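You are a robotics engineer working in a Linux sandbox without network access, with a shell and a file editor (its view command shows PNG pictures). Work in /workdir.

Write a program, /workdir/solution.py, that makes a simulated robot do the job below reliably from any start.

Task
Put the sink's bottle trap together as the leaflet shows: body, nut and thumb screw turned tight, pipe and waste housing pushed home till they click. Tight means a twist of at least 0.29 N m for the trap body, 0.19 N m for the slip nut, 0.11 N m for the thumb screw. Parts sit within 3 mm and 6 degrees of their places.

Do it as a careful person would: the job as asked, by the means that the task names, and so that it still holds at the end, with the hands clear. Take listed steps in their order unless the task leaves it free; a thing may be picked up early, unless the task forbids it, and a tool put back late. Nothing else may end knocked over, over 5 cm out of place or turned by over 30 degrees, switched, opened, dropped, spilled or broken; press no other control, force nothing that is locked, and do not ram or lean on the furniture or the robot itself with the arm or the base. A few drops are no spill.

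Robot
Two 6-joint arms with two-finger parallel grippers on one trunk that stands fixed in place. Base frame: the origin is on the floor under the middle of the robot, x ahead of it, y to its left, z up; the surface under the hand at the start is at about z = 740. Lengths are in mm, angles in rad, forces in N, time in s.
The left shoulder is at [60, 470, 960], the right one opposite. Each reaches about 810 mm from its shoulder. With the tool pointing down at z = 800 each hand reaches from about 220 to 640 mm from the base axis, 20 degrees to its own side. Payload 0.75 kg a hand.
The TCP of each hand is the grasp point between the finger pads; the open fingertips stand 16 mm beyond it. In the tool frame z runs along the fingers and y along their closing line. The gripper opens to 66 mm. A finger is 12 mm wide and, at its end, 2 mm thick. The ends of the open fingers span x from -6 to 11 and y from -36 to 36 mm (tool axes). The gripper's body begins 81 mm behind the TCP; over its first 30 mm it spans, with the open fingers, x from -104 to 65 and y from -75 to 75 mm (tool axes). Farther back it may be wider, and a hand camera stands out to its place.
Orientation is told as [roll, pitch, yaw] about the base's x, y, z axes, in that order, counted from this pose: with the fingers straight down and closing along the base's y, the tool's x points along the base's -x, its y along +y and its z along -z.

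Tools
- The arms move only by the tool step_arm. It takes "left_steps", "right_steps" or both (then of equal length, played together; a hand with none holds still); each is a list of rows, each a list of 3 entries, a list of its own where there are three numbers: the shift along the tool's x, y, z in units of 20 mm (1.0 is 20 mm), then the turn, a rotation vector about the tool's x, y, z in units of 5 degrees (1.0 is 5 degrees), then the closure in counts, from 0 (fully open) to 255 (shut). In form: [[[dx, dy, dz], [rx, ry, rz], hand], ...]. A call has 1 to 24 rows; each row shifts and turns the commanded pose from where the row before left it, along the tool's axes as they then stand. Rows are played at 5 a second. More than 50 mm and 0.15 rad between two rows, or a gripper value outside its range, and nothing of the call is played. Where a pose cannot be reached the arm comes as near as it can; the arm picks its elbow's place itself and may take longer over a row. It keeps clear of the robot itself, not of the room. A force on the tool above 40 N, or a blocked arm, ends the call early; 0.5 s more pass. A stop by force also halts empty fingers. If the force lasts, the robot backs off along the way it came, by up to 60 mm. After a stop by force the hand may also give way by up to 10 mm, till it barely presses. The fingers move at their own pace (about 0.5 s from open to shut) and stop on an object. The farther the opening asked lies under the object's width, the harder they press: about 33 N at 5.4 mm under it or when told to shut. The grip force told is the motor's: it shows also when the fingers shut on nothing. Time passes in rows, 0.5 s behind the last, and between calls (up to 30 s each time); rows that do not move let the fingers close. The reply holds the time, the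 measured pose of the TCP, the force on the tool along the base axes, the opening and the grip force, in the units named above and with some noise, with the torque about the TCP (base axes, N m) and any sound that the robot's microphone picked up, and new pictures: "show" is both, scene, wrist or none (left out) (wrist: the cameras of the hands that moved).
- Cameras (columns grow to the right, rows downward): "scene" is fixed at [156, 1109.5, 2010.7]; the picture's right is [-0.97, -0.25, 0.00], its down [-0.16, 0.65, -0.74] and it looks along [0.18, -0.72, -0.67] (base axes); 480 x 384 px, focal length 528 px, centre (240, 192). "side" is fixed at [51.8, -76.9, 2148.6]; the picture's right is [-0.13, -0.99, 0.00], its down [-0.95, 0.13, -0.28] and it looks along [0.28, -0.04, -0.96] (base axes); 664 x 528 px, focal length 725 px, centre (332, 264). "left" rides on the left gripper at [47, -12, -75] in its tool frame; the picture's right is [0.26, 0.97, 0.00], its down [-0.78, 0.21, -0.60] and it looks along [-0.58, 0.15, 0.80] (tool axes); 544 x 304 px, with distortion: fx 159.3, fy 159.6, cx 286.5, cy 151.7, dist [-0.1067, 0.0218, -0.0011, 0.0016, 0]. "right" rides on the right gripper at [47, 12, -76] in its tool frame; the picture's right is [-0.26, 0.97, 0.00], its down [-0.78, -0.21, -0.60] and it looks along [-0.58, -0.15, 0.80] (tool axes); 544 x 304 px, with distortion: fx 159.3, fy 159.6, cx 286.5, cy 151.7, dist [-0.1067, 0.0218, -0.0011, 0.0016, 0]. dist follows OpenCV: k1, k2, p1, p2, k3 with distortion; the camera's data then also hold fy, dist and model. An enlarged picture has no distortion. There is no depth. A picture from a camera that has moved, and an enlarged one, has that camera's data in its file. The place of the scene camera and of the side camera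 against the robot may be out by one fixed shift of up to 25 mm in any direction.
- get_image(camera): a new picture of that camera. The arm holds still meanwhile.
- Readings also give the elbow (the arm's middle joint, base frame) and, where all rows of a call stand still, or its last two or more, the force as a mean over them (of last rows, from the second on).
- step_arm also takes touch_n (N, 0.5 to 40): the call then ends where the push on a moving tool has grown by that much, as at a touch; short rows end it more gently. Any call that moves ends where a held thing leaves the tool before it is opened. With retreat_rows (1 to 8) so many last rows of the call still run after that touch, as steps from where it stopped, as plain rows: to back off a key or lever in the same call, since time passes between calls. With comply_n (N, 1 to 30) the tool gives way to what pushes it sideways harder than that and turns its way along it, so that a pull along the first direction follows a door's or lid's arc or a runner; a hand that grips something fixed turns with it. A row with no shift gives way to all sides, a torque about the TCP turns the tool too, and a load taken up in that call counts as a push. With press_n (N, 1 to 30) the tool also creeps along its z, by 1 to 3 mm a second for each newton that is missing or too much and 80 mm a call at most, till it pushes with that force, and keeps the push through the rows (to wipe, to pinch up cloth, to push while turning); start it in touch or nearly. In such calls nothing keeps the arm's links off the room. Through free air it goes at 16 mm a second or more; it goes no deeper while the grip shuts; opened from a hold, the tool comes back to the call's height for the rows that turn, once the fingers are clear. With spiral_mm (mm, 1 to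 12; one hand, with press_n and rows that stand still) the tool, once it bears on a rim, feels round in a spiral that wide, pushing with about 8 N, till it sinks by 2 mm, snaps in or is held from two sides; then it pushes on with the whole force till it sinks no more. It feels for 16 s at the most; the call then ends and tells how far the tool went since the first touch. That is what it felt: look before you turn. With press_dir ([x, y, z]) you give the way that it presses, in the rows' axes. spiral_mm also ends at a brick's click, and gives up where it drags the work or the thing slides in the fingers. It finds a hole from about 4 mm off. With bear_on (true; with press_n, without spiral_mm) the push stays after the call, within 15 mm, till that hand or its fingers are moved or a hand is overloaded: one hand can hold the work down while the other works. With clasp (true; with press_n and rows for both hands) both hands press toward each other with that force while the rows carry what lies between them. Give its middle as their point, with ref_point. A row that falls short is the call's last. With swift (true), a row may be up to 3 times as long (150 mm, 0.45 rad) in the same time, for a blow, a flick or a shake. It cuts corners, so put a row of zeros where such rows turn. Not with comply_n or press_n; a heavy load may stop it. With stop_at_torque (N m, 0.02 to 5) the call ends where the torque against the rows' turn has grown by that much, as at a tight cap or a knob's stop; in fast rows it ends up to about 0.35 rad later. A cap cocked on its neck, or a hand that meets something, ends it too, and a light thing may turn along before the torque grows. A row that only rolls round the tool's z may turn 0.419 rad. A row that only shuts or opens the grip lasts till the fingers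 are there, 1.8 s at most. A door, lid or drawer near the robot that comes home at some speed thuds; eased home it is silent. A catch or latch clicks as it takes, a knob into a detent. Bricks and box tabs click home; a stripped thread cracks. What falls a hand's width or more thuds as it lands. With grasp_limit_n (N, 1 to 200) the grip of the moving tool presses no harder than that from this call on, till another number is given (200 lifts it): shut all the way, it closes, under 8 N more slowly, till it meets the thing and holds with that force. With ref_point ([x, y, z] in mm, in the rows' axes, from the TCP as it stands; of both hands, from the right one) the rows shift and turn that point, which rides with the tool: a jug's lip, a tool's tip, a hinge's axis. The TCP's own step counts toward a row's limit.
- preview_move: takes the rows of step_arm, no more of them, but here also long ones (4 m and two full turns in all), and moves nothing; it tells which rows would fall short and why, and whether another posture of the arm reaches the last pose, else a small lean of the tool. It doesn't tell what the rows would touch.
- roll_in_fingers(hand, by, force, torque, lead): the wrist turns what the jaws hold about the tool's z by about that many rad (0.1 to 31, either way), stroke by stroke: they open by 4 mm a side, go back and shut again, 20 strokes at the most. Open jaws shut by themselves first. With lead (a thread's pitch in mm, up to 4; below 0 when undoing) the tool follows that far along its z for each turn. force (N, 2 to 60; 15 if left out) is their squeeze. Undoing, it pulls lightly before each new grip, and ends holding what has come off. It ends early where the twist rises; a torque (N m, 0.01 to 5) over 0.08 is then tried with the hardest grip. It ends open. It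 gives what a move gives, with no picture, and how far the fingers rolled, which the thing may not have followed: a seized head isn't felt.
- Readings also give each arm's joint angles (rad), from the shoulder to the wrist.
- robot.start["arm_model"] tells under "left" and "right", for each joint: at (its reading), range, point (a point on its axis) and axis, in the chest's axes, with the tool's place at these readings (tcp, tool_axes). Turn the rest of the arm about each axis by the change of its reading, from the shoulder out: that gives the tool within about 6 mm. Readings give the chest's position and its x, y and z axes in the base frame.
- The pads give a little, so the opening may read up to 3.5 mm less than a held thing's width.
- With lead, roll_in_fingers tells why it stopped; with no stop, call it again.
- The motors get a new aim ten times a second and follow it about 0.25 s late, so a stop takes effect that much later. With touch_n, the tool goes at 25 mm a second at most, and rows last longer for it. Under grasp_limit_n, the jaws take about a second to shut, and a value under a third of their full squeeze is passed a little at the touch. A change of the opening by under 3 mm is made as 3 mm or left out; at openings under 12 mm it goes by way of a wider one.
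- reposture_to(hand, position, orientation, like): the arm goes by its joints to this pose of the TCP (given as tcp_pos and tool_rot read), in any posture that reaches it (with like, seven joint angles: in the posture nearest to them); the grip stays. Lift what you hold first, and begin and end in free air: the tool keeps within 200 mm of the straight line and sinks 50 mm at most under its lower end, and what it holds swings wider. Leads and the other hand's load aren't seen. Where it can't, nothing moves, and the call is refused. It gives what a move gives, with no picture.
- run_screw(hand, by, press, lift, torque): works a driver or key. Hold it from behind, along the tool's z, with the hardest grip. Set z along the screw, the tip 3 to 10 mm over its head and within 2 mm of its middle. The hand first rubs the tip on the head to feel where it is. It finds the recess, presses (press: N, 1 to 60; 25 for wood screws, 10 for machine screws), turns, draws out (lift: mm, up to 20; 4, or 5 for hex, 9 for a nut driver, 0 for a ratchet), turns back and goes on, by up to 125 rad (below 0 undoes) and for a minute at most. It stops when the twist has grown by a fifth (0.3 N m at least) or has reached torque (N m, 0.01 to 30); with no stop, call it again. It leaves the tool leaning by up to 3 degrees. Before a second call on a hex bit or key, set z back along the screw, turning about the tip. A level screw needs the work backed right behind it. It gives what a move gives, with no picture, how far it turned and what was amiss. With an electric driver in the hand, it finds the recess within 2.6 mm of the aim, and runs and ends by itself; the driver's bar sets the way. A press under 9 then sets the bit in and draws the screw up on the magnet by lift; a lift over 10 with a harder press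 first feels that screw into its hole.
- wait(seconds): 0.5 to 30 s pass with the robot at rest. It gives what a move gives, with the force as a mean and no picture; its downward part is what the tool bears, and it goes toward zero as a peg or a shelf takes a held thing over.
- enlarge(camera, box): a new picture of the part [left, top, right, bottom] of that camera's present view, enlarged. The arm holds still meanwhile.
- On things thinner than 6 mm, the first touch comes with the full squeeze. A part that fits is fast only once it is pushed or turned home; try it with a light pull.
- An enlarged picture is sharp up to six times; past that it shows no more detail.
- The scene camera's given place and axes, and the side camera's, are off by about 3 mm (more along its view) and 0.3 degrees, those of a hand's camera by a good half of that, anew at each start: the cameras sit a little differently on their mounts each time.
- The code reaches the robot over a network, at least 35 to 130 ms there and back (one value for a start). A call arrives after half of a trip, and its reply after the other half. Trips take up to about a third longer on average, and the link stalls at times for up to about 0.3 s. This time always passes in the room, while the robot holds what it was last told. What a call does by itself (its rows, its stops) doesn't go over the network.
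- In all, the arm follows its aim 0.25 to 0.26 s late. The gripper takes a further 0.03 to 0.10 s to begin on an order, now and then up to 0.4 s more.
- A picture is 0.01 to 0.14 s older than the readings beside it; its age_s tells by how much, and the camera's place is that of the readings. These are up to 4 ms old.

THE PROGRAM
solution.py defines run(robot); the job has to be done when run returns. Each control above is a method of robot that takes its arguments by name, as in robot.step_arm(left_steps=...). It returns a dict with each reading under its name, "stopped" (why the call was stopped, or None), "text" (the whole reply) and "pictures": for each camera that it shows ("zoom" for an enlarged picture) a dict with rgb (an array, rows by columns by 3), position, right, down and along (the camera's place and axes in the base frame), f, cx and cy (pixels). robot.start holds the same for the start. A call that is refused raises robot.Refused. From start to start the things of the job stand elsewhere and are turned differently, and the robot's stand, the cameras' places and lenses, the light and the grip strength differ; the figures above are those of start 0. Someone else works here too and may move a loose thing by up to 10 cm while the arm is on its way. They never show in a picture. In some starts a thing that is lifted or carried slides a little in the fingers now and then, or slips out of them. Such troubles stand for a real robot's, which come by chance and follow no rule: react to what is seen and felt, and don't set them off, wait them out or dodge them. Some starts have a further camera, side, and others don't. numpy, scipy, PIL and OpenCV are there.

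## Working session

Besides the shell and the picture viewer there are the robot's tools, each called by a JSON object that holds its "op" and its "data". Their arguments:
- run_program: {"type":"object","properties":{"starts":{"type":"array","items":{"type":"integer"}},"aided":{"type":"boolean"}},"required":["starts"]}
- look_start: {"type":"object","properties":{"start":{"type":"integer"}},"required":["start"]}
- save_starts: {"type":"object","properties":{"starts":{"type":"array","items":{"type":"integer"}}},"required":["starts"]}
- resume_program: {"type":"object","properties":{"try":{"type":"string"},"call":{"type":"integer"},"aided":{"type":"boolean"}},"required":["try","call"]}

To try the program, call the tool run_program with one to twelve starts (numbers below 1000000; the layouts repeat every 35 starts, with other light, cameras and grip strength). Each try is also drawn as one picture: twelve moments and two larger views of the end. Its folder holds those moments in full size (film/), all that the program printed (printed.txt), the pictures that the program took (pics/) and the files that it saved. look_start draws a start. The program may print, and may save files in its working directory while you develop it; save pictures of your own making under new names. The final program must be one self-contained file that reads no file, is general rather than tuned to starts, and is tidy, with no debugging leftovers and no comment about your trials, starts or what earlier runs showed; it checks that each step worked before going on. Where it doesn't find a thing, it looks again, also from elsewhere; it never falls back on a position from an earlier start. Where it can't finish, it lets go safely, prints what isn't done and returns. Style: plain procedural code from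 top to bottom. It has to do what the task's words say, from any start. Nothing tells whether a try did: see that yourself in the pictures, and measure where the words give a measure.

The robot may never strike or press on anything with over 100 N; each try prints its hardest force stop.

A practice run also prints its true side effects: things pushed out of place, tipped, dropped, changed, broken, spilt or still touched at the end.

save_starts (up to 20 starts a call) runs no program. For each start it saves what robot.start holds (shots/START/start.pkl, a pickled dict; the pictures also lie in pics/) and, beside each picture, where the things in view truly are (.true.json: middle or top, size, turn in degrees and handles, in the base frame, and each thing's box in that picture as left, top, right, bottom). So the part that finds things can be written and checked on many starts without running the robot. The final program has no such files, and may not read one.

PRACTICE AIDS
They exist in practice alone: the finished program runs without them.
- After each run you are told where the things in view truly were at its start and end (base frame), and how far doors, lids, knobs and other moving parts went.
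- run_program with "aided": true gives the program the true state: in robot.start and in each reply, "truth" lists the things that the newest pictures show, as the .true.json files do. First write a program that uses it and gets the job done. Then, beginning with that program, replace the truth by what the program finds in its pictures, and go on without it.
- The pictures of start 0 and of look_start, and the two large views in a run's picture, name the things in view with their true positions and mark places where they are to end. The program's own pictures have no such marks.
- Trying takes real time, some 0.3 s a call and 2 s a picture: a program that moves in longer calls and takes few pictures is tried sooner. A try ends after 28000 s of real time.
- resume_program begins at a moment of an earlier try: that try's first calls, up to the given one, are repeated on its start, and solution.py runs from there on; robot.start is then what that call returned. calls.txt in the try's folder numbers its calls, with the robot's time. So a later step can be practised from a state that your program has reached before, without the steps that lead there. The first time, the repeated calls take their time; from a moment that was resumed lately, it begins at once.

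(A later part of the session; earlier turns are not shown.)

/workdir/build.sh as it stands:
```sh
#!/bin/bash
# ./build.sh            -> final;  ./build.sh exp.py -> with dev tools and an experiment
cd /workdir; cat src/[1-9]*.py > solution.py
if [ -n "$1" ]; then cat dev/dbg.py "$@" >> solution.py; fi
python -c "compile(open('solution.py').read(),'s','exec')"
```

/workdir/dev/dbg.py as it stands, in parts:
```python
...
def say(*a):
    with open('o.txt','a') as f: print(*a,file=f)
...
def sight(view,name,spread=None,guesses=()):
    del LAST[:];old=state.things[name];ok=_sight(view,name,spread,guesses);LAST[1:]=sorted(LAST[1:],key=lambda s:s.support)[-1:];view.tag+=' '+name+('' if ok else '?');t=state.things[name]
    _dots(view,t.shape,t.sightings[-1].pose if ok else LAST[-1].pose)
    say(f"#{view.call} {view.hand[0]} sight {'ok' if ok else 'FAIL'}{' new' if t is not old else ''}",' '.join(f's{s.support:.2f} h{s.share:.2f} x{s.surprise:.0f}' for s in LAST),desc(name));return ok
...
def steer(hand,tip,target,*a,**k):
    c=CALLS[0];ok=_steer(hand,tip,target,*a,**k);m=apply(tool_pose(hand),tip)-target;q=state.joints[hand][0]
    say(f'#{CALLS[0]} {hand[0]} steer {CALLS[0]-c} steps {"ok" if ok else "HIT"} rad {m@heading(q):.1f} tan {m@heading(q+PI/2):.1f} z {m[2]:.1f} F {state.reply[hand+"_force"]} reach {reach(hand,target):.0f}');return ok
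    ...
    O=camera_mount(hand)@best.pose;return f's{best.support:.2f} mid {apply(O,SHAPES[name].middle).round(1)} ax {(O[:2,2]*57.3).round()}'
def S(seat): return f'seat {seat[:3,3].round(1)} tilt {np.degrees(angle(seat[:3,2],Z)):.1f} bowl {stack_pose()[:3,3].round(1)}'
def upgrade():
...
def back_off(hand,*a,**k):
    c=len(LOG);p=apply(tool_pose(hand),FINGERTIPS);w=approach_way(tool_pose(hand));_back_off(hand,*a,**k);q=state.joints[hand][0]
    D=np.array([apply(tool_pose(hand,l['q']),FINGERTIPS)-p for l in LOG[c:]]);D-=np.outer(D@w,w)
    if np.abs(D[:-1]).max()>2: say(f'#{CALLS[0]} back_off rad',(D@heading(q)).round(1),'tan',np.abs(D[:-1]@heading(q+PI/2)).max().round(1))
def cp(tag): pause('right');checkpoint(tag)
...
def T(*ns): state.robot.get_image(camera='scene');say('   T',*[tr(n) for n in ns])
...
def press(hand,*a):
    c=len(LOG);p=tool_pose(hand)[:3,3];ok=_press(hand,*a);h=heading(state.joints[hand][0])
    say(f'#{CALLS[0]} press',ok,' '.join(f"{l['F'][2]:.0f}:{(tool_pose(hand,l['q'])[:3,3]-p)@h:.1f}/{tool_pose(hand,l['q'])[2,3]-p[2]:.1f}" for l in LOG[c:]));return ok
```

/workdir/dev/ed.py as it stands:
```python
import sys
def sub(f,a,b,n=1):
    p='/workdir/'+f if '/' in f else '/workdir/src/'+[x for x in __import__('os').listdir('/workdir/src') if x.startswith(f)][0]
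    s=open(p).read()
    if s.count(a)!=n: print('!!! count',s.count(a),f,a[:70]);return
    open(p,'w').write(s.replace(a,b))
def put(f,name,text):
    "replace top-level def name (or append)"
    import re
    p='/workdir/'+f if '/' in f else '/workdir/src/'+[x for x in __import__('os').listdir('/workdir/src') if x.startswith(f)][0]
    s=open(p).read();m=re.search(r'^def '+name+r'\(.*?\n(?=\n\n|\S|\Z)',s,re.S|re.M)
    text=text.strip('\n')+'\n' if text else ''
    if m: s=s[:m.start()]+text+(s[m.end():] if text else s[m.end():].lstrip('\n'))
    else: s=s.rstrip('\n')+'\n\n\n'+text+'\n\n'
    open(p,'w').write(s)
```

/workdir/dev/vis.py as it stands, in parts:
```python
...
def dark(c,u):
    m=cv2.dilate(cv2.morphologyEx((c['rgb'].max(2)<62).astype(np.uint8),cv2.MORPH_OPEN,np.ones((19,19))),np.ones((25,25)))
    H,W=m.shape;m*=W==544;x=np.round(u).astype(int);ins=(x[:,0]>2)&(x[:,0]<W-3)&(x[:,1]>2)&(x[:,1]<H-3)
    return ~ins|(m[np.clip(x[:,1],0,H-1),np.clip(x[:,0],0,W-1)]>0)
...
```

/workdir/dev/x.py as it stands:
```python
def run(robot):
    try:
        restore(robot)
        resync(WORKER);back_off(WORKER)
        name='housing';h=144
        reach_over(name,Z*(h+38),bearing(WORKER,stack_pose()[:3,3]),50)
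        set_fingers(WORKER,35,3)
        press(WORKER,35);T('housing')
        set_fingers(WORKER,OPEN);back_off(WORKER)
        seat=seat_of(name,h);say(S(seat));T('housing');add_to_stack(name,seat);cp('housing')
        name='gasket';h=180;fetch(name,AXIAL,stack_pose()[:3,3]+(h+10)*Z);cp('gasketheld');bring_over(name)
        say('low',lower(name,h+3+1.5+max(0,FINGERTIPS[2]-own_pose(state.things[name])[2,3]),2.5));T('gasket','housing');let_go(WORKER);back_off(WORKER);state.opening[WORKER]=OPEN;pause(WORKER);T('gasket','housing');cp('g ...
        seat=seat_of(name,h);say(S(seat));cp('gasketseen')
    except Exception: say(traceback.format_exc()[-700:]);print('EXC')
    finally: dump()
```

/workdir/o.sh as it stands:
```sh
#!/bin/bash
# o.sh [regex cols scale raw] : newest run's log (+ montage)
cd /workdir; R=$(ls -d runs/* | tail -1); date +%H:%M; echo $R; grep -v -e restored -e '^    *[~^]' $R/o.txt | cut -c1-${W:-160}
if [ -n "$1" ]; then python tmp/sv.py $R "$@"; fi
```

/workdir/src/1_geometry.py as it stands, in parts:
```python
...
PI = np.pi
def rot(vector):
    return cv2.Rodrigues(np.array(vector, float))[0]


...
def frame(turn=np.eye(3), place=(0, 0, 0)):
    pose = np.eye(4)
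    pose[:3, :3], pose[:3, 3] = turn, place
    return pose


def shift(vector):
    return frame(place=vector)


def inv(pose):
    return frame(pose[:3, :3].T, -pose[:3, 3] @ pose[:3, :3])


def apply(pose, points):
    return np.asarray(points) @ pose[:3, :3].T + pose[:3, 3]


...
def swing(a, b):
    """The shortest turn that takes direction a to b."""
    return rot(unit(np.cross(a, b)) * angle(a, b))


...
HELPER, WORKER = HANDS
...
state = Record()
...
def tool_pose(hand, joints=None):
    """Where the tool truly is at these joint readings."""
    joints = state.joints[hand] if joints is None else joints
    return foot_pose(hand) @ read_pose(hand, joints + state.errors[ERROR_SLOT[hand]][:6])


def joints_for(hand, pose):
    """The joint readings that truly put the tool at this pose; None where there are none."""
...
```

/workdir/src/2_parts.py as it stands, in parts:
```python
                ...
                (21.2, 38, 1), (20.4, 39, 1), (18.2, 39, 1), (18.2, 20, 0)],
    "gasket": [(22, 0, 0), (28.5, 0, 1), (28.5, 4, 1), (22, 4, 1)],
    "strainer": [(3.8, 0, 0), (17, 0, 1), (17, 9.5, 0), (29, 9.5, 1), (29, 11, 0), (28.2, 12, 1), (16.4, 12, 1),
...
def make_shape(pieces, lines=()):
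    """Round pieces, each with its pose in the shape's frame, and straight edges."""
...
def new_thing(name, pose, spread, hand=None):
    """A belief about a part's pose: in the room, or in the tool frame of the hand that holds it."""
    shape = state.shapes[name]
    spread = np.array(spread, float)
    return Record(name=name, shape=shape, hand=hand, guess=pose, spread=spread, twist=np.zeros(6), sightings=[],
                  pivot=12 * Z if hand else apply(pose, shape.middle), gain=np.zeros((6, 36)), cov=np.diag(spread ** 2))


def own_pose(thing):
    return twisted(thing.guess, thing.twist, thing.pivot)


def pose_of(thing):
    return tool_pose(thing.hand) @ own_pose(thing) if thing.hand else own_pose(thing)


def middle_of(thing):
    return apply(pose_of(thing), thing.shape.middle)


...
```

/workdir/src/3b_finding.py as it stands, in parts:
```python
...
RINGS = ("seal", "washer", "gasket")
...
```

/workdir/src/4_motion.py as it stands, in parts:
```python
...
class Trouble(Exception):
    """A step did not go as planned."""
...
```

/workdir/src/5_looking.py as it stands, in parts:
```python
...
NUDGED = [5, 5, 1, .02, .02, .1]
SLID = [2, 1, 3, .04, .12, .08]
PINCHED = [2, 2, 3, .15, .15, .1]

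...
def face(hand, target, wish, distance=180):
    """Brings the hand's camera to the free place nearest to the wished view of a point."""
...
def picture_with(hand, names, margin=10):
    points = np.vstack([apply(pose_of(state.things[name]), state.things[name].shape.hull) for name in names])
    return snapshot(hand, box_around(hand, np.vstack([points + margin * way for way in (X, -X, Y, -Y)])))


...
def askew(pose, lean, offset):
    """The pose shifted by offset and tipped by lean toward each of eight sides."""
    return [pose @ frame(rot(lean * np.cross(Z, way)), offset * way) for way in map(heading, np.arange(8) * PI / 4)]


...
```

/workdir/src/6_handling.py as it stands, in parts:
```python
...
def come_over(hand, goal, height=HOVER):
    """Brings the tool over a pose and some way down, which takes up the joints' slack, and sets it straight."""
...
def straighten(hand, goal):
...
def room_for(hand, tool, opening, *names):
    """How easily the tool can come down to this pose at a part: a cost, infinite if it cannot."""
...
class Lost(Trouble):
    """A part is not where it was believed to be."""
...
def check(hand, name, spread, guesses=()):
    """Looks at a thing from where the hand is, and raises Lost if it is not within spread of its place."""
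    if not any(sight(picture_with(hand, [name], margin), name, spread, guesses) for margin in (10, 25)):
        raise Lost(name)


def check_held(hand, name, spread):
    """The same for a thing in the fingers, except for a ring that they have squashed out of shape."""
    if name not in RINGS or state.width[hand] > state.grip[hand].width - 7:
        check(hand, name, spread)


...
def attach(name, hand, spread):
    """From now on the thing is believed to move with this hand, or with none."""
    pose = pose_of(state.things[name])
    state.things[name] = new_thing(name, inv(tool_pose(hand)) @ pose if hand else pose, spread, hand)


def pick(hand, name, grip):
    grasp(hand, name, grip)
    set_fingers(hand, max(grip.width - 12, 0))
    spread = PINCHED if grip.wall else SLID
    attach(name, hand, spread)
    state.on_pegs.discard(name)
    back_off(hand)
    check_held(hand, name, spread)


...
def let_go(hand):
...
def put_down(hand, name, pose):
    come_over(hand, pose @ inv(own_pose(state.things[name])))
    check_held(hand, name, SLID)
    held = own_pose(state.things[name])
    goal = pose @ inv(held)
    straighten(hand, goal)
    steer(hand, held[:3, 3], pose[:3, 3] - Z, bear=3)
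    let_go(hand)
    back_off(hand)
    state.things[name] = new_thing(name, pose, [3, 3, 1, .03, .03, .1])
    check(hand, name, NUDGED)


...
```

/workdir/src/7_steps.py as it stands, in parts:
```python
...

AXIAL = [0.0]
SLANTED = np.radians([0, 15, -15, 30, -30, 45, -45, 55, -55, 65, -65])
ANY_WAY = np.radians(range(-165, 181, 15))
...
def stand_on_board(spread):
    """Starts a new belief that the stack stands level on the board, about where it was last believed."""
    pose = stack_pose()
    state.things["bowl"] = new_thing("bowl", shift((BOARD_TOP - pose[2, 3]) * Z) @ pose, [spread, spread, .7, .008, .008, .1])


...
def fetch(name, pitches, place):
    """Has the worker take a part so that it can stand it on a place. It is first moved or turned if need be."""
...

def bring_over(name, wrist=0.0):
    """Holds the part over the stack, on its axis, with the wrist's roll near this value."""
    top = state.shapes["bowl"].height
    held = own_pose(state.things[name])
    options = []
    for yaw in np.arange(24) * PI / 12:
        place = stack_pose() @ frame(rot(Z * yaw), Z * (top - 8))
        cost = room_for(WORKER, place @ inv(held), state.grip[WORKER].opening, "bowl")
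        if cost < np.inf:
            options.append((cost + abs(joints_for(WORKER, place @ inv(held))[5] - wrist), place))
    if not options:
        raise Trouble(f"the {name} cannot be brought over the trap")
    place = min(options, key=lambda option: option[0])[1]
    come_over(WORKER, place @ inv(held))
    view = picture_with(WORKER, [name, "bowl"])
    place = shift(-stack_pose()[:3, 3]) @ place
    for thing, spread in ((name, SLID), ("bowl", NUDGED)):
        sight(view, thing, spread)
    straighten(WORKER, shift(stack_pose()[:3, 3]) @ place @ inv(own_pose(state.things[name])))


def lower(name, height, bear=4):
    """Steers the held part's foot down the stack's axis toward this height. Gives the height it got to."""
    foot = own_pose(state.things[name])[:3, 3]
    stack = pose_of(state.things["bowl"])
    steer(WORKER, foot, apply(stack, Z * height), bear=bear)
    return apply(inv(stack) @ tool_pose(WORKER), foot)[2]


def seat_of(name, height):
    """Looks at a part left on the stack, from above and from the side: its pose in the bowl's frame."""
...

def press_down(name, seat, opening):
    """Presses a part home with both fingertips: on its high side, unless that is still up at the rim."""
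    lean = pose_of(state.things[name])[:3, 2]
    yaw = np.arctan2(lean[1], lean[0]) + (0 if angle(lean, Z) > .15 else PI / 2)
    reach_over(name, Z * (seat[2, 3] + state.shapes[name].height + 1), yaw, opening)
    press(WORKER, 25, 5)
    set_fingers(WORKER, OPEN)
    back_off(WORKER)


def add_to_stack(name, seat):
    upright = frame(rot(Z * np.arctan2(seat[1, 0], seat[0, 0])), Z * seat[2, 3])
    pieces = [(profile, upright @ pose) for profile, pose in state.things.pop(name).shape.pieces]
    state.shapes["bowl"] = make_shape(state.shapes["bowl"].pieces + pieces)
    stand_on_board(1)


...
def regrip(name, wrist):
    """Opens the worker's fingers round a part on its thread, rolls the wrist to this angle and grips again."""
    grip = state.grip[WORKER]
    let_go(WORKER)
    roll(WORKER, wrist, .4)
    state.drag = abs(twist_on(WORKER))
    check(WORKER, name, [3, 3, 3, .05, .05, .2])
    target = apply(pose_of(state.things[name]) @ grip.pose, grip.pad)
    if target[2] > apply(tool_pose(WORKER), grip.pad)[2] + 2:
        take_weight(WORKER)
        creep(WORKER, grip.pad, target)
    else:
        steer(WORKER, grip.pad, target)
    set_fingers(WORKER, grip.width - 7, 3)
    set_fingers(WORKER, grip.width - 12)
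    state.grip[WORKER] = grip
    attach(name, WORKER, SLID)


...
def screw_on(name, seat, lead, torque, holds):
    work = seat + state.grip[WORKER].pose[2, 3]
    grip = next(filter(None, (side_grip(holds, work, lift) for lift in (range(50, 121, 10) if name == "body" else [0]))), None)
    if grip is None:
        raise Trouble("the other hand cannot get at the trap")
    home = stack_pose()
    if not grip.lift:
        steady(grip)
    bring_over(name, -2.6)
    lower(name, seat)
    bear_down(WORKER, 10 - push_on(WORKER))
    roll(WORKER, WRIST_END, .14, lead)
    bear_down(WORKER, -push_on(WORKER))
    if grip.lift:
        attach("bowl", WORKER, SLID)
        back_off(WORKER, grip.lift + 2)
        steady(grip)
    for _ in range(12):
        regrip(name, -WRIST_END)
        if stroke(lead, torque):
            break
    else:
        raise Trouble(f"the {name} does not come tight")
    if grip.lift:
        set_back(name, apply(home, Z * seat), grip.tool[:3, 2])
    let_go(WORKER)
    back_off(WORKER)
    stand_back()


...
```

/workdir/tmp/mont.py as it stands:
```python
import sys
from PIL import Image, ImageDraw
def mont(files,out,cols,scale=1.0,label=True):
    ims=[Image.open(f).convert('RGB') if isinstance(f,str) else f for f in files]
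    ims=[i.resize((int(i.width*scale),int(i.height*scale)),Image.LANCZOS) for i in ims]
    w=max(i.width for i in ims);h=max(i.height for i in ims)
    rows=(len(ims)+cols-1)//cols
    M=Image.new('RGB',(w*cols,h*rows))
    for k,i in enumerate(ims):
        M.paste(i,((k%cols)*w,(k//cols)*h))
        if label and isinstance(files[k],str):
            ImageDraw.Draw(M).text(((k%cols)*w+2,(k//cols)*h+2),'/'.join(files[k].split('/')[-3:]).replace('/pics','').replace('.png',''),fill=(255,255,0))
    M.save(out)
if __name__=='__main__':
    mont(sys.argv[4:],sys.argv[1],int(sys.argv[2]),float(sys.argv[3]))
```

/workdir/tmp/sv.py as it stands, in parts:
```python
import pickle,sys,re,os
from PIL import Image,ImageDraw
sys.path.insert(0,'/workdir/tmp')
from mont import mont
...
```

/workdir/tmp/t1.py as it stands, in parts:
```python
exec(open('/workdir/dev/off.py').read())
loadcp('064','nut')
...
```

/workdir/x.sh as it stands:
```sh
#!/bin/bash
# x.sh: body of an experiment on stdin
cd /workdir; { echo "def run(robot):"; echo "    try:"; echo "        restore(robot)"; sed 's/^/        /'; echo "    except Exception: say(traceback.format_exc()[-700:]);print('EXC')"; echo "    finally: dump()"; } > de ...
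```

```bash
cd /workdir; W=190 ./o.sh 'gasket|housing' 4 0.65
```

```text
13:53
runs/068_start0
   !! 1029 stopped in row 1 (right hand): the force on the tool changed by as much as was asked; the commanded pose now lies on the row's line, as far along as the tool got
#1037 r sight ok s0.71 h0.70 x4 s0.71 h0.70 x1 bowl at [319.9   0.1 752.9] tilt 0.0
#1048 r steer 11 steps ok rad 0.1 tan -0.7 z -1.2 F [6.3, 10.8, 2.0] reach 537
   !! 1054 heard: snap
#1056 press True 6:-0.9/-0.5 10:-1.6/-0.7 6:-1.9/-0.8 10:-1.8/-0.8 6:-2.4/-1.4 13:-1.5/-1.5 1:-1.1/-1.3
   T housing [322.0, 1.0, 916.0] yaw 144.0 tilt 0 z [896.0, 935.0]
#1063 r sight ok s0.72 h0.71 x2 s0.72 h0.71 x2 bowl at [319.2   0.2 752.9] tilt 0.0
#1063 r sight ok s0.76 h1.00 x0 s0.76 h1.00 x0 housing at [319.3   0.  896.4] tilt 0.3
#1065 r sight ok new s0.74 h0.40 x2 s0.78 h0.38 x4 bowl at [321.3  -4.3 754.3] tilt 1.9
#1065 r sight ok s0.72 h1.00 x2 s0.72 h1.00 x1 housing at [319.3   0.1 896.3] tilt 0.4
seat [ -1.1  -4.7 142. ] tilt 0.4 bowl [321.3  -4.3 754.3]
   T housing [322.0, 1.0, 916.0] yaw 144.0 tilt 0 z [896.0, 935.0]
== checkpoint housing call 1067 t 1367.7
#1071 r sight ok new s0.35 h0.84 x9 s0.83 h1.00 x2 gasket at [ 390.  -284.1  761.5] tilt 0.4
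#1078 r steer 7 steps ok rad 0.4 tan -0.4 z -0.5 F [0.9, 1.8, 3.2] reach 379
#1079 r sight ok s0.82 h1.00 x1 s0.82 h1.00 x0 gasket at [ 390.  -284.2  761.2] tilt 0.4
#1086 r steer 7 steps ok rad -0.2 tan 0.1 z 0.5 F [1.1, -0.6, 3.4] reach 379
   !! 1094 stopped in row 3 (right hand): the held thing left the tool
#1102 r sight ok s0.82 h1.00 x1 s0.82 h1.00 x16 gasket at [ 390.7 -284.4  761.1] tilt 0.6
#1106 r sight ok s0.83 h1.00 x1 s0.83 h1.00 x0 gasket at [ 390.7 -284.3  760.9] tilt 0.6
#1113 r steer 7 steps ok rad -0.0 tan -0.3 z -0.2 F [-0.7, 0.5, 3.9] reach 379
#1114 r sight ok s0.82 h1.00 x0 s0.82 h1.00 x0 gasket at [ 390.7 -284.3  761. ] tilt 0.6
#1121 r steer 7 steps ok rad 0.4 tan -0.8 z 0.1 F [1.7, 0.8, 2.8] reach 379
   !! 1126 stopped in row 3 (right hand): the held thing left the tool
#1134 r sight ok new s0.77 h0.80 x18 s0.83 h0.79 x7 gasket at [ 369.  -283.4  759.5] tilt 14.7
#1134 PICK gasket right w 6.5 wall 25.25 tilt 10 slant 0.11 cost 0.61
#1137 r sight ok s0.81 h0.88 x10 s0.81 h0.88 x10 gasket at [ 368.6 -283.4  759.9] tilt 16.8
#1144 r steer 7 steps ok rad 0.5 tan 0.2 z -0.2 F [-6.1, -4.0, 1.9] reach 379
#1145 r sight ok s0.82 h0.82 x1 s0.81 h0.82 x0 gasket at [ 368.6 -283.4  759.9] tilt 16.9
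#1152 r steer 7 steps ok rad -0.0 tan -0.0 z 0.5 F [-4.4, -3.0, 3.1] reach 382
#1161 r sight ok s0.80 h0.59 x5 s0.80 h0.59 x5 gasket at [ 360.6 -280.4  822.5] tilt 9.3 in hand [  4.4 -26.3  19.2] axis [ -3.9  -2.1 -57.1]
   width 6.0 32.8
== checkpoint gasketheld call 1162 t 1464.5
#1168 r sight ok s0.79 h0.58 x0 s0.80 h0.58 x0 gasket at [318.5  -3.  949.5] tilt 0.6 in hand [  4.3 -26.5  19.6] axis [ -4.1  -1.5 -57.1]
#1168 r sight ok s0.76 h0.77 x10 s0.76 h0.77 x3 bowl at [319.3  -0.2 753.3] tilt 0.0
#1176 r steer 7 steps ok rad 0.4 tan -0.3 z 0.5 F [2.4, 4.8, 3.8] reach 537
low 185.0449196596093
   T gasket [320.0, 1.0, 944.0] yaw 1.0 tilt 2 z [941.0, 948.0] housing [322.0, 1.0, 916.0] yaw 144.0 tilt 0 z [896.0, 935.0]
   T gasket [320.0, 1.0, 935.0] yaw 1.0 tilt 2 z [932.0, 938.0] housing [322.0, 1.0, 916.0] yaw 144.0 tilt 0 z [896.0, 935.0]
== checkpoint gasketon call 1186 t 1489.9
#1187 r sight ok s0.73 h0.87 x3 s0.73 h0.87 x2 bowl at [318.9   0.1 753.2] tilt 0.0
#1187 r sight ok s0.81 h1.00 x8 s0.82 h1.00 x6 gasket at [317.5  -0.  933.3] tilt 2.5
#1189 r sight ok s0.75 h0.49 x3 s0.75 h0.49 x1 bowl at [319.    0.  753.3] tilt 0.0
#1189 r sight ok s0.77 h1.00 x1 s0.77 h1.00 x0 gasket at [318.    0.1 932.3] tilt 2.3
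seat [  0.8  -0.7 179. ] tilt 2.3 bowl [319.    0.  753.3]
== checkpoint gasketseen call 1190 t 1496.7
```

View /workdir/tmp/m1.png

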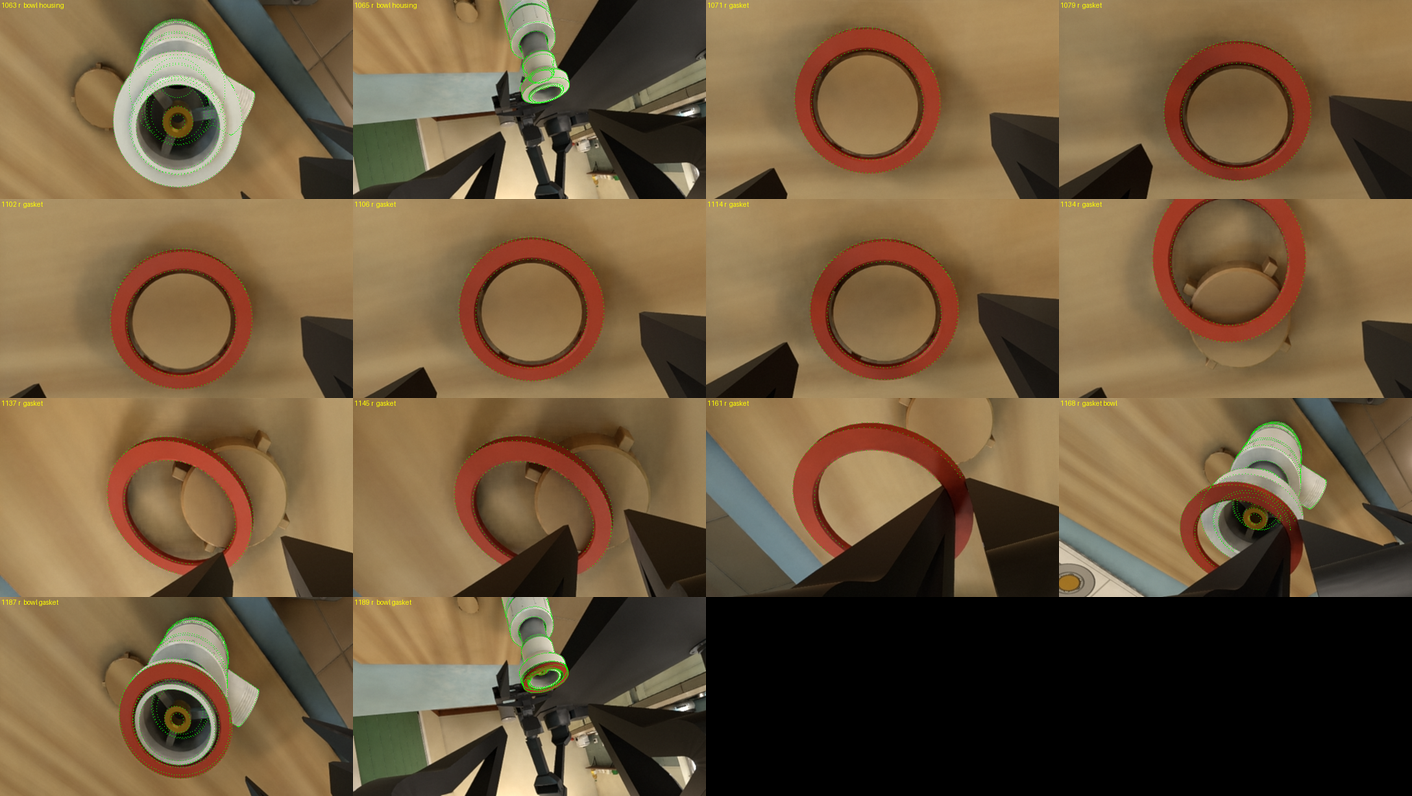

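```bash
cd /workdir; python tmp/sv.py runs/068_start0 '1145|1161|1168' 2 1.6; sed -n '/^115[0-9]/p;/^117[0-9]/p' runs/068_start0/moves.txt | cut -c1-120
```

```text
1150  r 1 r381.1 t286.2 z786.0 F -7 -1 2.4 Mz 0.01 w 16.8 0.1 q6 2.34 lag 5 -9 12 -4 -2 3 
1151  r 1 r381.5 t286.1 z783.8 F -7 -1 2.8 Mz 0.01 w 16.8 0.1 q6 2.34 lag 6 -8 11 -4 -1 3 
1152  r 1 r381.9 t285.5 z782.7 F -5 -0 3.1 Mz 0.0 w 16.8 0.0 q6 2.34 lag 5 -10 12 -3 -2 2 
1153  r 3 r382.5 t284.4 z781.9 F -7 1 2.1 Mz -0.02 w 6.0 33.2 q6 2.34 lag 2 -7 9 -1 -2 2 grasp_limit_n=200 
1154  r 1 r381.9 t284.3 z782.0 F -0 -0 -3.7 Mz -0.03 w 6.0 33.2 q6 2.34 lag 2 8 5 0 -3 2 
1155  r 1 r382.3 t283.5 z782.2 F 3 0 -4.2 Mz 0.03 w 6.0 33.3 q6 2.34 lag 2 13 5 -5 -4 4 
1156  r 1 r381.9 t283.1 z782.9 F 1 1 -4.9 Mz 0.0 w 6.0 33.1 q6 2.34 lag 2 17 4 -5 1 4 
1157  r 1 r381.4 t282.8 z788.6 F -0 1 -5.8 Mz -0.02 w 6.0 32.8 q6 2.34 lag 0 15 5 -4 4 6 
1158  r 1 r380.9 t283.0 z793.1 F -1 -1 -5.9 Mz -0.01 w 6.0 32.7 q6 2.34 lag -4 15 6 -5 4 6 
1159  r 1 r380.7 t285.3 z796.0 F -1 1 -4.6 Mz -0.01 w 6.0 33.3 q6 2.34 lag -3 13 8 -6 2 6 
1170  r 1 r538.3 t614.4 z967.3 F 8 0 2.1 Mz -0.06 w 6.0 33.0 q6 -0.02 lag 9 16 -9 -19 8 6 
1171  r 1 r538.6 t614.3 z964.5 F 8 -0 2.7 Mz -0.04 w 6.0 33.2 q6 -0.02 lag 9 16 -12 -19 10 6 
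1172  r 1 r538.2 t614.4 z961.0 F 10 1 2.1 Mz -0.05 w 6.0 33.2 q6 -0.02 lag 9 16 -8 -19 8 6 
1173  r 1 r538.6 t614.1 z959.8 F 8 1 2.6 Mz -0.01 w 6.0 33.5 q6 -0.02 lag 8 16 -12 -19 9 6 
1174  r 1 r538.8 t614.3 z958.9 F 7 1 2.8 Mz -0.02 w 6.0 33.0 q6 -0.02 lag 8 16 -14 -19 11 5 
1175  r 1 r539.3 t614.2 z957.6 F 8 1 3.5 Mz -0.03 w 6.0 33.2 q6 -0.02 lag 8 16 -17 -19 11 5 
1176  r 1 r539.3 t614.0 z957.5 F 5 -0 3.8 Mz -0.03 w 6.0 33.3 q6 -0.02 lag 8 16 -19 -19 13 4 
1178  r 3 r539.5 t614.9 z955.7 F 7 -0 2.5 Mz -0.06 w 17.0 0.1 q6 -0.02 lag 6 16 -12 -10 4 3 grasp_limit_n=200 
1179  r 1 r539.1 t614.1 z957.4 F 8 -0 -0.6 Mz -0.05 w 17.0 0.1 q6 -0.02 lag 5 28 1 -12 2 1 
```

View /workdir/tmp/m1.png

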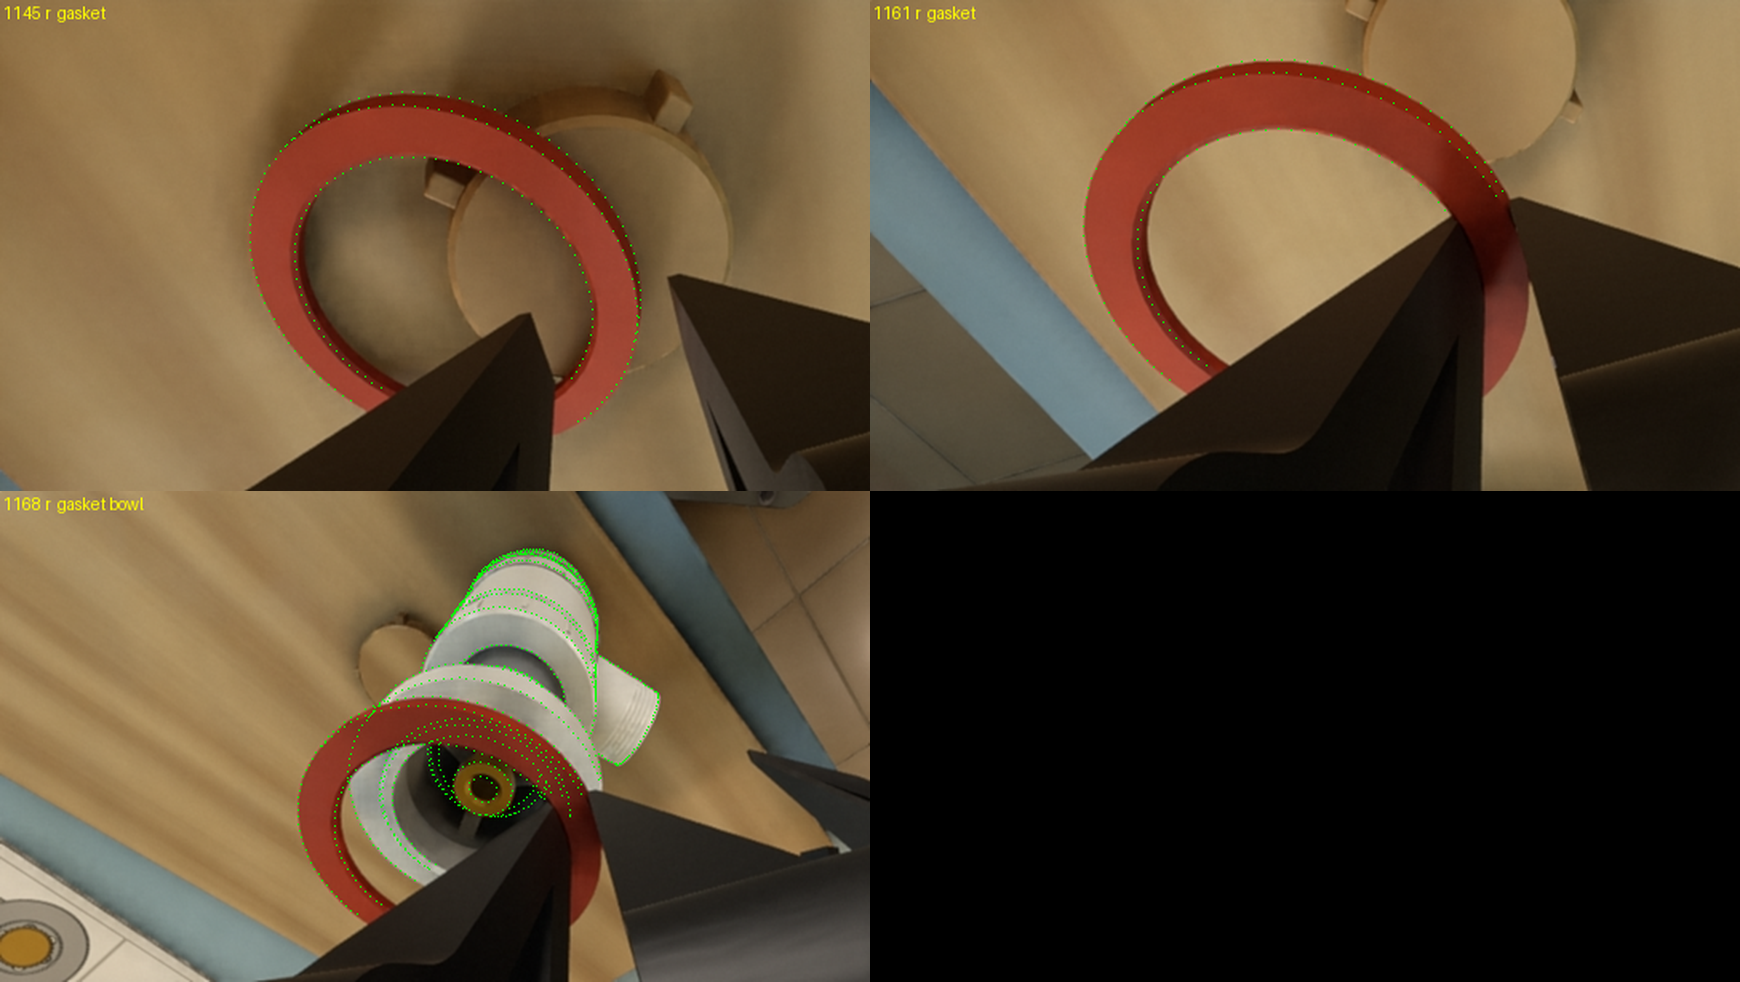

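```bash
cd /workdir; cat > tmp/e.py <<'E'
import sys; sys.path.insert(0,'/workdir/dev')
from ed import *
sub('2','"gasket": [(22, 0, 0),','"gasket": [(22, 0, 1),')
sub('5','PINCHED = [2, 2, 3, .15, .15, .1]','PINCHED = [3, 1, .7, .15, .15, .1]')
sub('7','AXIAL = [0.0]\n','''# The height of each part's foot over the bowl's when it is home, in the leaflet's order.
SEATS = {"seal": 30, "body": 33.3, "washer": 109.2, "nut": 99.3, "pipe": 73.3, "housing": 144.3, "gasket": 180.3,
         "strainer": 174.8, "screw": 162.8}
AXIAL = [0.0]
''')
put('7','stack_pose','''def upright(name):
    pose = pose_of(state.things[name])
    return frame(swing(pose[:3, 2], Z) @ pose[:3, :3], pose[:3, 3])


def stack_pose():
    """The upright pose of the bowl with all that is on it so far."""
    return upright("bowl")
''')
put('7','bring_over','''def bring_over(name, base="bowl", wrist=0.0):
    """Holds the part over a standing one, on its axis, with the wrist's roll near this value."""
    held = own_pose(state.things[name])
    options = []
    for yaw in np.arange(24) * PI / 12:
        place = frame(rot(Z * yaw), Z * (state.shapes[base].height - 8))
        tool = shift(upright(base)[:3, 3]) @ place @ inv(held)
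        cost = room_for(WORKER, tool, state.grip[WORKER].opening, base)
        if cost < np.inf:
            options.append((cost + (.3 if wrist else .05) * abs(joints_for(WORKER, tool)[5] - wrist), place))
    if not options:
        raise Trouble(f"the {name} cannot be brought to its place")
    place = min(options, key=lambda option: option[0])[1]
    come_over(WORKER, shift(upright(base)[:3, 3]) @ place @ inv(held))
    view = picture_with(WORKER, [name, base])
    for thing, spread in ((name, held_spread(WORKER)), (base, NUDGED)):
        if not sight(view, thing, spread):
            check(WORKER, thing, spread)
    straighten(WORKER, shift(upright(base)[:3, 3]) @ place @ inv(own_pose(state.things[name])))
''')
put('7','lower','''def lower(name, height, base="bowl", bear=4):
    """Steers the held part's foot down a standing one's axis toward this height. Gives the height it got to."""
    foot = own_pose(state.things[name])[:3, 3]
    under = pose_of(state.things[base])
    steer(WORKER, foot, apply(under, Z * height), bear=bear, narrow=max(12, state.shapes[base].height + 6 - height))
    return apply(inv(under) @ tool_pose(WORKER), foot)[2]
''')
put('7','seat_of','''def seat_of(name):
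    """Looks at a part left on the stack, from above and from the side: its pose in the bowl's frame."""
    stand_on_board(2)
    seat = stack_pose() @ shift(Z * SEATS[name])
    state.things[name] = new_thing(name, shift(seat[:3, 3] - upright(name)[:3, 3]) @ upright(name), SETTLED)
    for wish in ((0, .35, 0), (.9, .9, 1.5)):
        face(WORKER, middle_of(state.things[name]) - .25 * SEATS[name] * Z, wish, 150 + .4 * SEATS[name])
        view = picture_with(WORKER, [name, "bowl"], 3)
        sight(view, "bowl", None if wish[0] else NUDGED)
        guesses = askew(stack_pose() @ shift(Z * (SEATS[name] + 4)), .18, 1) if name in RINGS and not wish[0] else []
        if not sight(view, name, SETTLED, guesses):
            raise Lost(name)
    return inv(stack_pose()) @ pose_of(state.things[name])
''')
sub('5','PINCHED =','SETTLED = [3, 3, 3, .06, .06, .2]\nPINCHED =')
sub('7','check(WORKER, name, [3, 3, 3, .05, .05, .2])','check(WORKER, name, SETTLED)')
put('7','add_to_stack','''def add_to_stack(name):
    """From now on the part counts as a piece of the bowl. The inner edges of those under it are in the dark."""
    seat = frame((inv(stack_pose()) @ upright(name))[:3, :3], Z * SEATS[name])
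    pieces = [(profile.copy(), pose) for profile, pose in state.shapes["bowl"].pieces]
    for profile, pose in pieces:
        if name not in RINGS and pose[2, 2] > .5:
            profile[profile[:, 1].argmax() + 1:, 2] = 0
    pieces += [(profile, seat @ pose) for profile, pose in state.things.pop(name).shape.pieces]
    state.shapes["bowl"] = make_shape(pieces)
    stand_on_board(1)
''')
sub('7','bring_over(name, -2.6)','bring_over(name, wrist=-2.6)')
sub('6','def check_held(hand, name, spread):','def held_spread(hand):\n    return PINCHED if state.grip[hand].wall else SLID\n\n\ndef check_held(hand, name):')
sub('6','        check(hand, name, spread)\n','        check(hand, name, held_spread(hand))\n')
sub('6','''    spread = PINCHED if grip.wall else SLID
    attach(name, hand, spread)''','    attach(name, hand, held_spread(hand))')
sub('6','check_held(hand, name, spread)','check_held(hand, name)')
sub('6','check_held(hand, name, SLID)','check_held(hand, name)')
sub('7','def press_down(name, seat, opening):','def press_down(name, seat, opening, force):')
sub('7','press(WORKER, 25, 5)','press(WORKER, force)')
E
python tmp/e.py;  ./x.sh <<'E'
name='gasket';seat=inv(stack_pose()) @ pose_of(state.things[name])
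press_down(name,seat,48,12);seat=seat_of(name);say(S(seat));T(name);add_to_stack(name);cp('gasket')
name='strainer';h=SEATS[name];fetch(name,AXIAL,stack_pose()[:3,3]+(h+10)*Z);bring_over(name)
say('low',lower(name,h));T(name);let_go(WORKER);back_off(WORKER);seat=seat_of(name);say(S(seat));T(name,'housing');add_to_stack(name);cp('strainer')
name='screw';fetch(name,SLANTED,upright('block')[:3,3]+8*Z);cp('screwheld');bring_over(name,'block');say('low',lower(name,2,'block'));T(name);let_go(WORKER);back_off(WORKER);T(name);check(WORKER,name,SETTLED);cp('screwblock')
h=SEATS[name];fetch(name,AXIAL,stack_pose()[:3,3]+(h+10)*Z);cp('screwaxial')
E
```

```text
(no output)
```

{"op": "resume_program", "data": {"try": "068_start0", "call": 1190, "aided": true}}

```text
start 0: the program ran to its end; ended at 1837 s after 347 calls; force stops 0; side effects: none; picture: runs/069_start0/film.png
truly, at the start (base frame, mm): trap bowl middle [441.0, -137.0, 773.0], turned -108.0 degrees; bowl seal middle [396.0, -16.0, 763.0], turned -90.0 degrees; pipe washer middle [396.0, 74.0, 765.0], turned -90.0 degrees; waste gasket middle [397.0, -276.0, 764.0], turned -90.0 degrees; waste strainer middle [350.0, -445.0, 758.0], turned -138.0 degrees; trap body middle [540.0, -26.0, 777.0], turned 26.0 degrees; slip nut middle [563.0, 165.0, 761.0], turned 123.0 degrees; inlet pipe middle [547.0, -156.0, 770.0], turned 149.0 degrees; waste housing middle [552.0, -381.0, 771.0], turned 104.0 degrees; thumb screw middle [532.0, -473.0, 764.0], turned -20.0 degrees; trap board middle [456.0, -146.0, 754.0], turned -90.0 degrees
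truly, at the end (base frame, mm): trap bowl middle [321.0, 1.0, 773.0], turned -161.0 degrees; bowl seal middle [322.0, 1.0, 783.0], turned -75.0 degrees; waste gasket middle [320.0, 1.0, 936.0], turned 1.0 degrees; waste strainer middle [387.0, -417.0, 758.0], turned -78.0 degrees; trap body middle [318.0, 12.0, 824.0], turned 107.0 degrees; slip nut middle [321.0, 1.0, 861.0], turned -54.0 degrees; inlet pipe middle [321.0, 1.0, 868.0], turned -160.0 degrees; waste housing middle [321.0, 1.0, 916.0], turned 144.0 degrees; thumb screw middle [535.0, -463.0, 764.0], turned -19.0 degrees; trap board middle [450.0, -152.0, 754.0], turned -89.0 degrees
EXC
```

```bash
cd /workdir; W=170 ./o.sh 'gasket|strainer|screw' 5 0.55
```

```text
14:07
runs/069_start0
#1195 r sight ok s0.75 h0.84 x2 s0.75 h0.84 x1 bowl at [319.2  -0.1 753.5] tilt 0.0
#1204 r steer 9 steps ok rad 0.3 tan 0.4 z 0.2 F [8.7, 13.5, 2.3] reach 537
#1211 press False 5:-0.9/-1.5 6:-1.4/-1.5 5:-1.4/-1.5 6:-2.0/-1.4 6:-1.5/-1.6 12:-0.6/-1.6 4:-0.8/-1.5
#1218 r sight ok s0.74 h0.89 x3 s0.74 h0.89 x2 bowl at [318.8   0.1 753.1] tilt 0.0
#1218 r sight ok s0.79 h1.00 x0 s0.79 h1.00 x10 gasket at [318.    0.3 932. ] tilt 0.5
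#1220 r sight ok s0.75 h0.89 x3 bowl at [319.1   0.  753.2] tilt 0.1
#1220 r sight ok s0.75 h1.00 x2 s0.75 h1.00 x0 gasket at [317.9  -0.1 933.2] tilt 0.5
seat [  1.1  -0.7 180. ] tilt 0.5 bowl [319.2   0.  753.1]
   T gasket [320.0, 1.0, 936.0] yaw 1.0 tilt 0 z [934.0, 938.0]
== checkpoint gasket call 1222 t 1538.0
#1222 PICK strainer right w 58 wall 0 tilt 0 slant 0.00 cost 0.24
#1226 r sight ok new s0.25 h0.95 x2 s0.84 h1.00 x2 strainer at [ 345.7 -453.   751.6] tilt 0.5
#1233 r steer 7 steps ok rad 0.9 tan -0.1 z -0.2 F [1.9, 0.3, 3.1] reach 286
#1234 r sight ok s0.83 h1.00 x1 s0.83 h1.00 x0 strainer at [ 345.7 -453.1  751.4] tilt 0.5
#1241 r steer 7 steps ok rad -0.9 tan -0.6 z -0.3 F [-0.8, -1.1, 2.9] reach 286
#1250 r sight ok s0.84 h0.94 x0 s0.84 h0.94 x0 strainer at [ 345.5 -452.8  816.1] tilt 0.9 in hand [ 0.2 -0.6 21.6] axis [ -0.3  -0.4 -57.3]
   width 57.0 29.8
#1254 r sight ok s0.84 h0.94 x0 s0.84 h0.94 x0 strainer at [ 382.7 -418.8  795.5] tilt 0.2 in hand [ 0.2 -0.6 21.6] axis [ -0.4  -0.4 -57.3]
#1264 r steer 10 steps HIT rad -0.0 tan 0.1 z 0.9 F [0.6, 1.6, 5.9] reach 327
#1273 back_off rad [-0.6 -0.7 -0.6  1.9  2.8  1.4 -6.2] tan 0.7
#1274 r sight ok s0.83 h0.99 x0 s0.83 h0.99 x0 strainer at [ 383.5 -418.3  751.8] tilt 0.5
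#1274 PICK strainer right w 58 wall 0 tilt 0 slant 0.00 cost 0.22
#1278 r sight ok s0.84 h1.00 x1 s0.84 h1.00 x0 strainer at [ 383.3 -418.4  751.9] tilt 0.6
#1285 r steer 7 steps ok rad 0.8 tan -0.2 z 0.4 F [2.1, 0.5, 3.2] reach 327
#1286 r sight ok s0.84 h1.00 x1 s0.83 h1.00 x0 strainer at [ 383.3 -418.5  751.7] tilt 0.5
#1293 r steer 7 steps ok rad 0.7 tan -0.5 z 0.3 F [1.6, 0.8, 2.6] reach 327
#1302 back_off rad [ 0.5  0.4  1.3  1.9  2.3  0.6 -6.4] tan 0.7
#1303 r sight ok s0.84 h0.94 x1 s0.84 h0.94 x1 strainer at [ 376.  -419.6  814.5] tilt 0.4 in hand [ 1.  -0.8 21.6] axis [  0.4   0.2 -57.3]
   width 56.0 30.7
#1307 r sight ok s0.84 h0.93 x0 s0.84 h0.93 x0 strainer at [ 384.1 -419.7  795. ] tilt 0.1 in hand [ 1.  -0.8 21.5] axis [  0.2   0.1 -57.3]
#1317 r steer 10 steps HIT rad 0.1 tan 0.2 z 0.6 F [0.4, -0.8, 9.2] reach 327
#1327 r sight ok s0.84 h1.00 x0 s0.83 h1.00 x0 strainer at [ 383.  -418.1  751.8] tilt 0.4
#1327 PICK strainer right w 58 wall 0 tilt 0 slant -0.00 cost 0.22
#1332 r sight ok s0.84 h1.00 x0 s0.84 h1.00 x0 strainer at [ 382.9 -418.1  751.9] tilt 0.5
#1339 r steer 7 steps ok rad 0.3 tan 0.7 z -0.1 F [2.4, -0.9, 3.3] reach 327
#1340 r sight ok s0.83 h1.00 x0 s0.84 h1.00 x0 strainer at [ 383.  -418.1  751.8] tilt 0.5
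#1347 r steer 7 steps ok rad -0.3 tan 0.2 z -0.2 F [2.0, 1.8, 3.1] reach 327
#1357 r sight ok s0.84 h0.93 x1 s0.84 h0.93 x1 strainer at [ 376.  -419.7  813.2] tilt 0.8 in hand [ 0.3 -0.5 21.2] axis [ -0.1  -0.  -57.3]
   width 56.2 30.2
#1361 r sight ok s0.84 h0.93 x0 s0.84 h0.93 x0 strainer at [ 384.2 -420.   795.3] tilt 0.3 in hand [ 0.3 -0.5 21.2] axis [ -0.2  -0.1 -57.3]
#1372 r steer 11 steps HIT rad 0.0 tan 0.4 z 0.5 F [-0.2, -0.3, 8.0] reach 327
#1380 back_off rad [-2.1 -0.3 -0.7 -0.9  0.1  0.1] tan 0.5
#1381 r sight ok s0.84 h1.00 x0 s0.84 h1.00 x0 strainer at [ 383.  -417.8  751.8] tilt 0.3
#1381 PICK strainer right w 58 wall 0 tilt 0 slant -0.00 cost 0.22
#1386 r sight ok s0.83 h1.00 x0 s0.83 h1.00 x0 strainer at [ 383.  -417.7  751.6] tilt 0.4
#1392 r steer 6 steps ok rad -0.5 tan 0.4 z -0.0 F [0.8, -1.7, 2.3] reach 327
#1393 r sight ok s0.83 h1.00 x2 s0.83 h1.00 x0 strainer at [ 383.  -417.7  751.3] tilt 0.4
#1400 r steer 7 steps ok rad 0.8 tan 0.3 z -0.4 F [1.7, 1.2, 3.8] reach 327
#1409 r sight ok s0.84 h0.93 x0 s0.84 h0.93 x0 strainer at [ 381.4 -417.3  816.5] tilt 1.4 in hand [ 1.2 -0.5 20.8] axis [ -0.1  -0.6 -57.3]
   width 56.2 29.3
#1413 r sight ok s0.83 h0.93 x0 s0.83 h0.93 x0 strainer at [ 384.3 -418.7  795.8] tilt 0.4 in hand [ 1.3 -0.5 20.8] axis [ -0.1  -0.6 -57.3]
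#1423 r steer 10 steps HIT rad -0.9 tan 0.1 z 0.8 F [-0.4, -0.7, 6.4] reach 327
#1431 back_off rad [-1.4  0.5  1.9  2.5  0.9 -5.8] tan 0.7
#1432 r sight ok s0.83 h1.00 x0 s0.83 h1.00 x0 strainer at [ 383.3 -418.5  751.9] tilt 0.4
#1432 PICK strainer right w 58 wall 0 tilt 0 slant 0.00 cost 0.22
#1436 r sight ok s0.83 h1.00 x2 s0.83 h1.00 x0 strainer at [ 383.2 -418.6  751.8] tilt 0.5
#1444 r steer 8 steps ok rad 0.8 tan -0.4 z -0.1 F [1.4, -1.0, 3.6] reach 327
#1445 r sight ok s0.84 h1.00 x0 s0.83 h1.00 x0 strainer at [ 383.2 -418.7  751.7] tilt 0.5
#1452 r steer 7 steps ok rad -0.7 tan 0.1 z 0.3 F [1.1, 0.8, 2.9] reach 327
#1460 back_off rad [-0.2 -1.  -1.5 -2.7 -0.4 -0.4] tan 0.4
#1461 r sight ok s0.84 h0.94 x0 s0.84 h0.94 x0 strainer at [ 382.4 -418.2  816.1] tilt 1.3 in hand [ 1.  -0.7 21.9] axis [ -0.3   0.1 -57.3]
   width 56.8 30.4
#1465 r sight ok s0.84 h0.94 x0 s0.84 h0.94 x0 strainer at [ 383.4 -419.9  795.9] tilt 0.2 in hand [ 0.9 -0.7 21.9] axis [ -0.2   0.2 -57.3]
#1475 r steer 10 steps HIT rad -0.0 tan 0.2 z 0.8 F [0.0, -0.2, 5.8] reach 327
#1484 r sight ok s0.84 h0.99 x0 s0.84 h0.99 x0 strainer at [ 383.3 -418.5  751.8] tilt 0.4
#1484 PICK strainer right w 58 wall 0 tilt 0 slant -0.00 cost 0.22
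#1488 r sight ok s0.83 h1.00 x1 s0.83 h1.00 x0 strainer at [ 383.3 -418.3  751.7] tilt 0.5
#1495 r steer 7 steps ok rad 0.4 tan -0.4 z -0.4 F [2.1, -0.8, 2.7] reach 327
#1496 r sight ok s0.83 h1.00 x0 s0.83 h1.00 x0 strainer at [ 383.4 -418.3  751.7] tilt 0.4
#1503 r steer 7 steps ok rad -1.1 tan 0.3 z -0.6 F [-0.3, -0.2, 3.6] reach 328
#1513 r sight ok s0.84 h0.94 x0 s0.84 h0.94 x0 strainer at [ 382.6 -417.3  815.6] tilt 1.2 in hand [ 0.2 -0.6 21.6] axis [ -0.4   0.1 -57.3]
   width 56.5 30.1
#1517 r sight ok s0.83 h0.94 x0 s0.83 h0.94 x0 strainer at [ 384.6 -419.8  796.2] tilt 0.4 in hand [ 0.2 -0.6 21.6] axis [ -0.3   0.  -57.3]
#1527 r steer 10 steps HIT rad 0.4 tan 0.0 z 0.9 F [0.3, -1.5, 6.2] reach 327
#1537 r sight ok s0.83 h1.00 x0 s0.83 h1.00 x0 strainer at [ 384.6 -418.4  751.8] tilt 0.7
Traceback (most recent call last):
  File "solution.py", line 1929, in run
    name='strainer';h=SEATS[name];fetch(name,AXIAL,stack_pose()[:3,3]+(h+10)*Z);bring_over(name)
  File "solution.py", line 1586, in fetch
    raise Trouble(f"the {name} cannot be taken")
<run_path>.Trouble: the strainer cannot be taken
```

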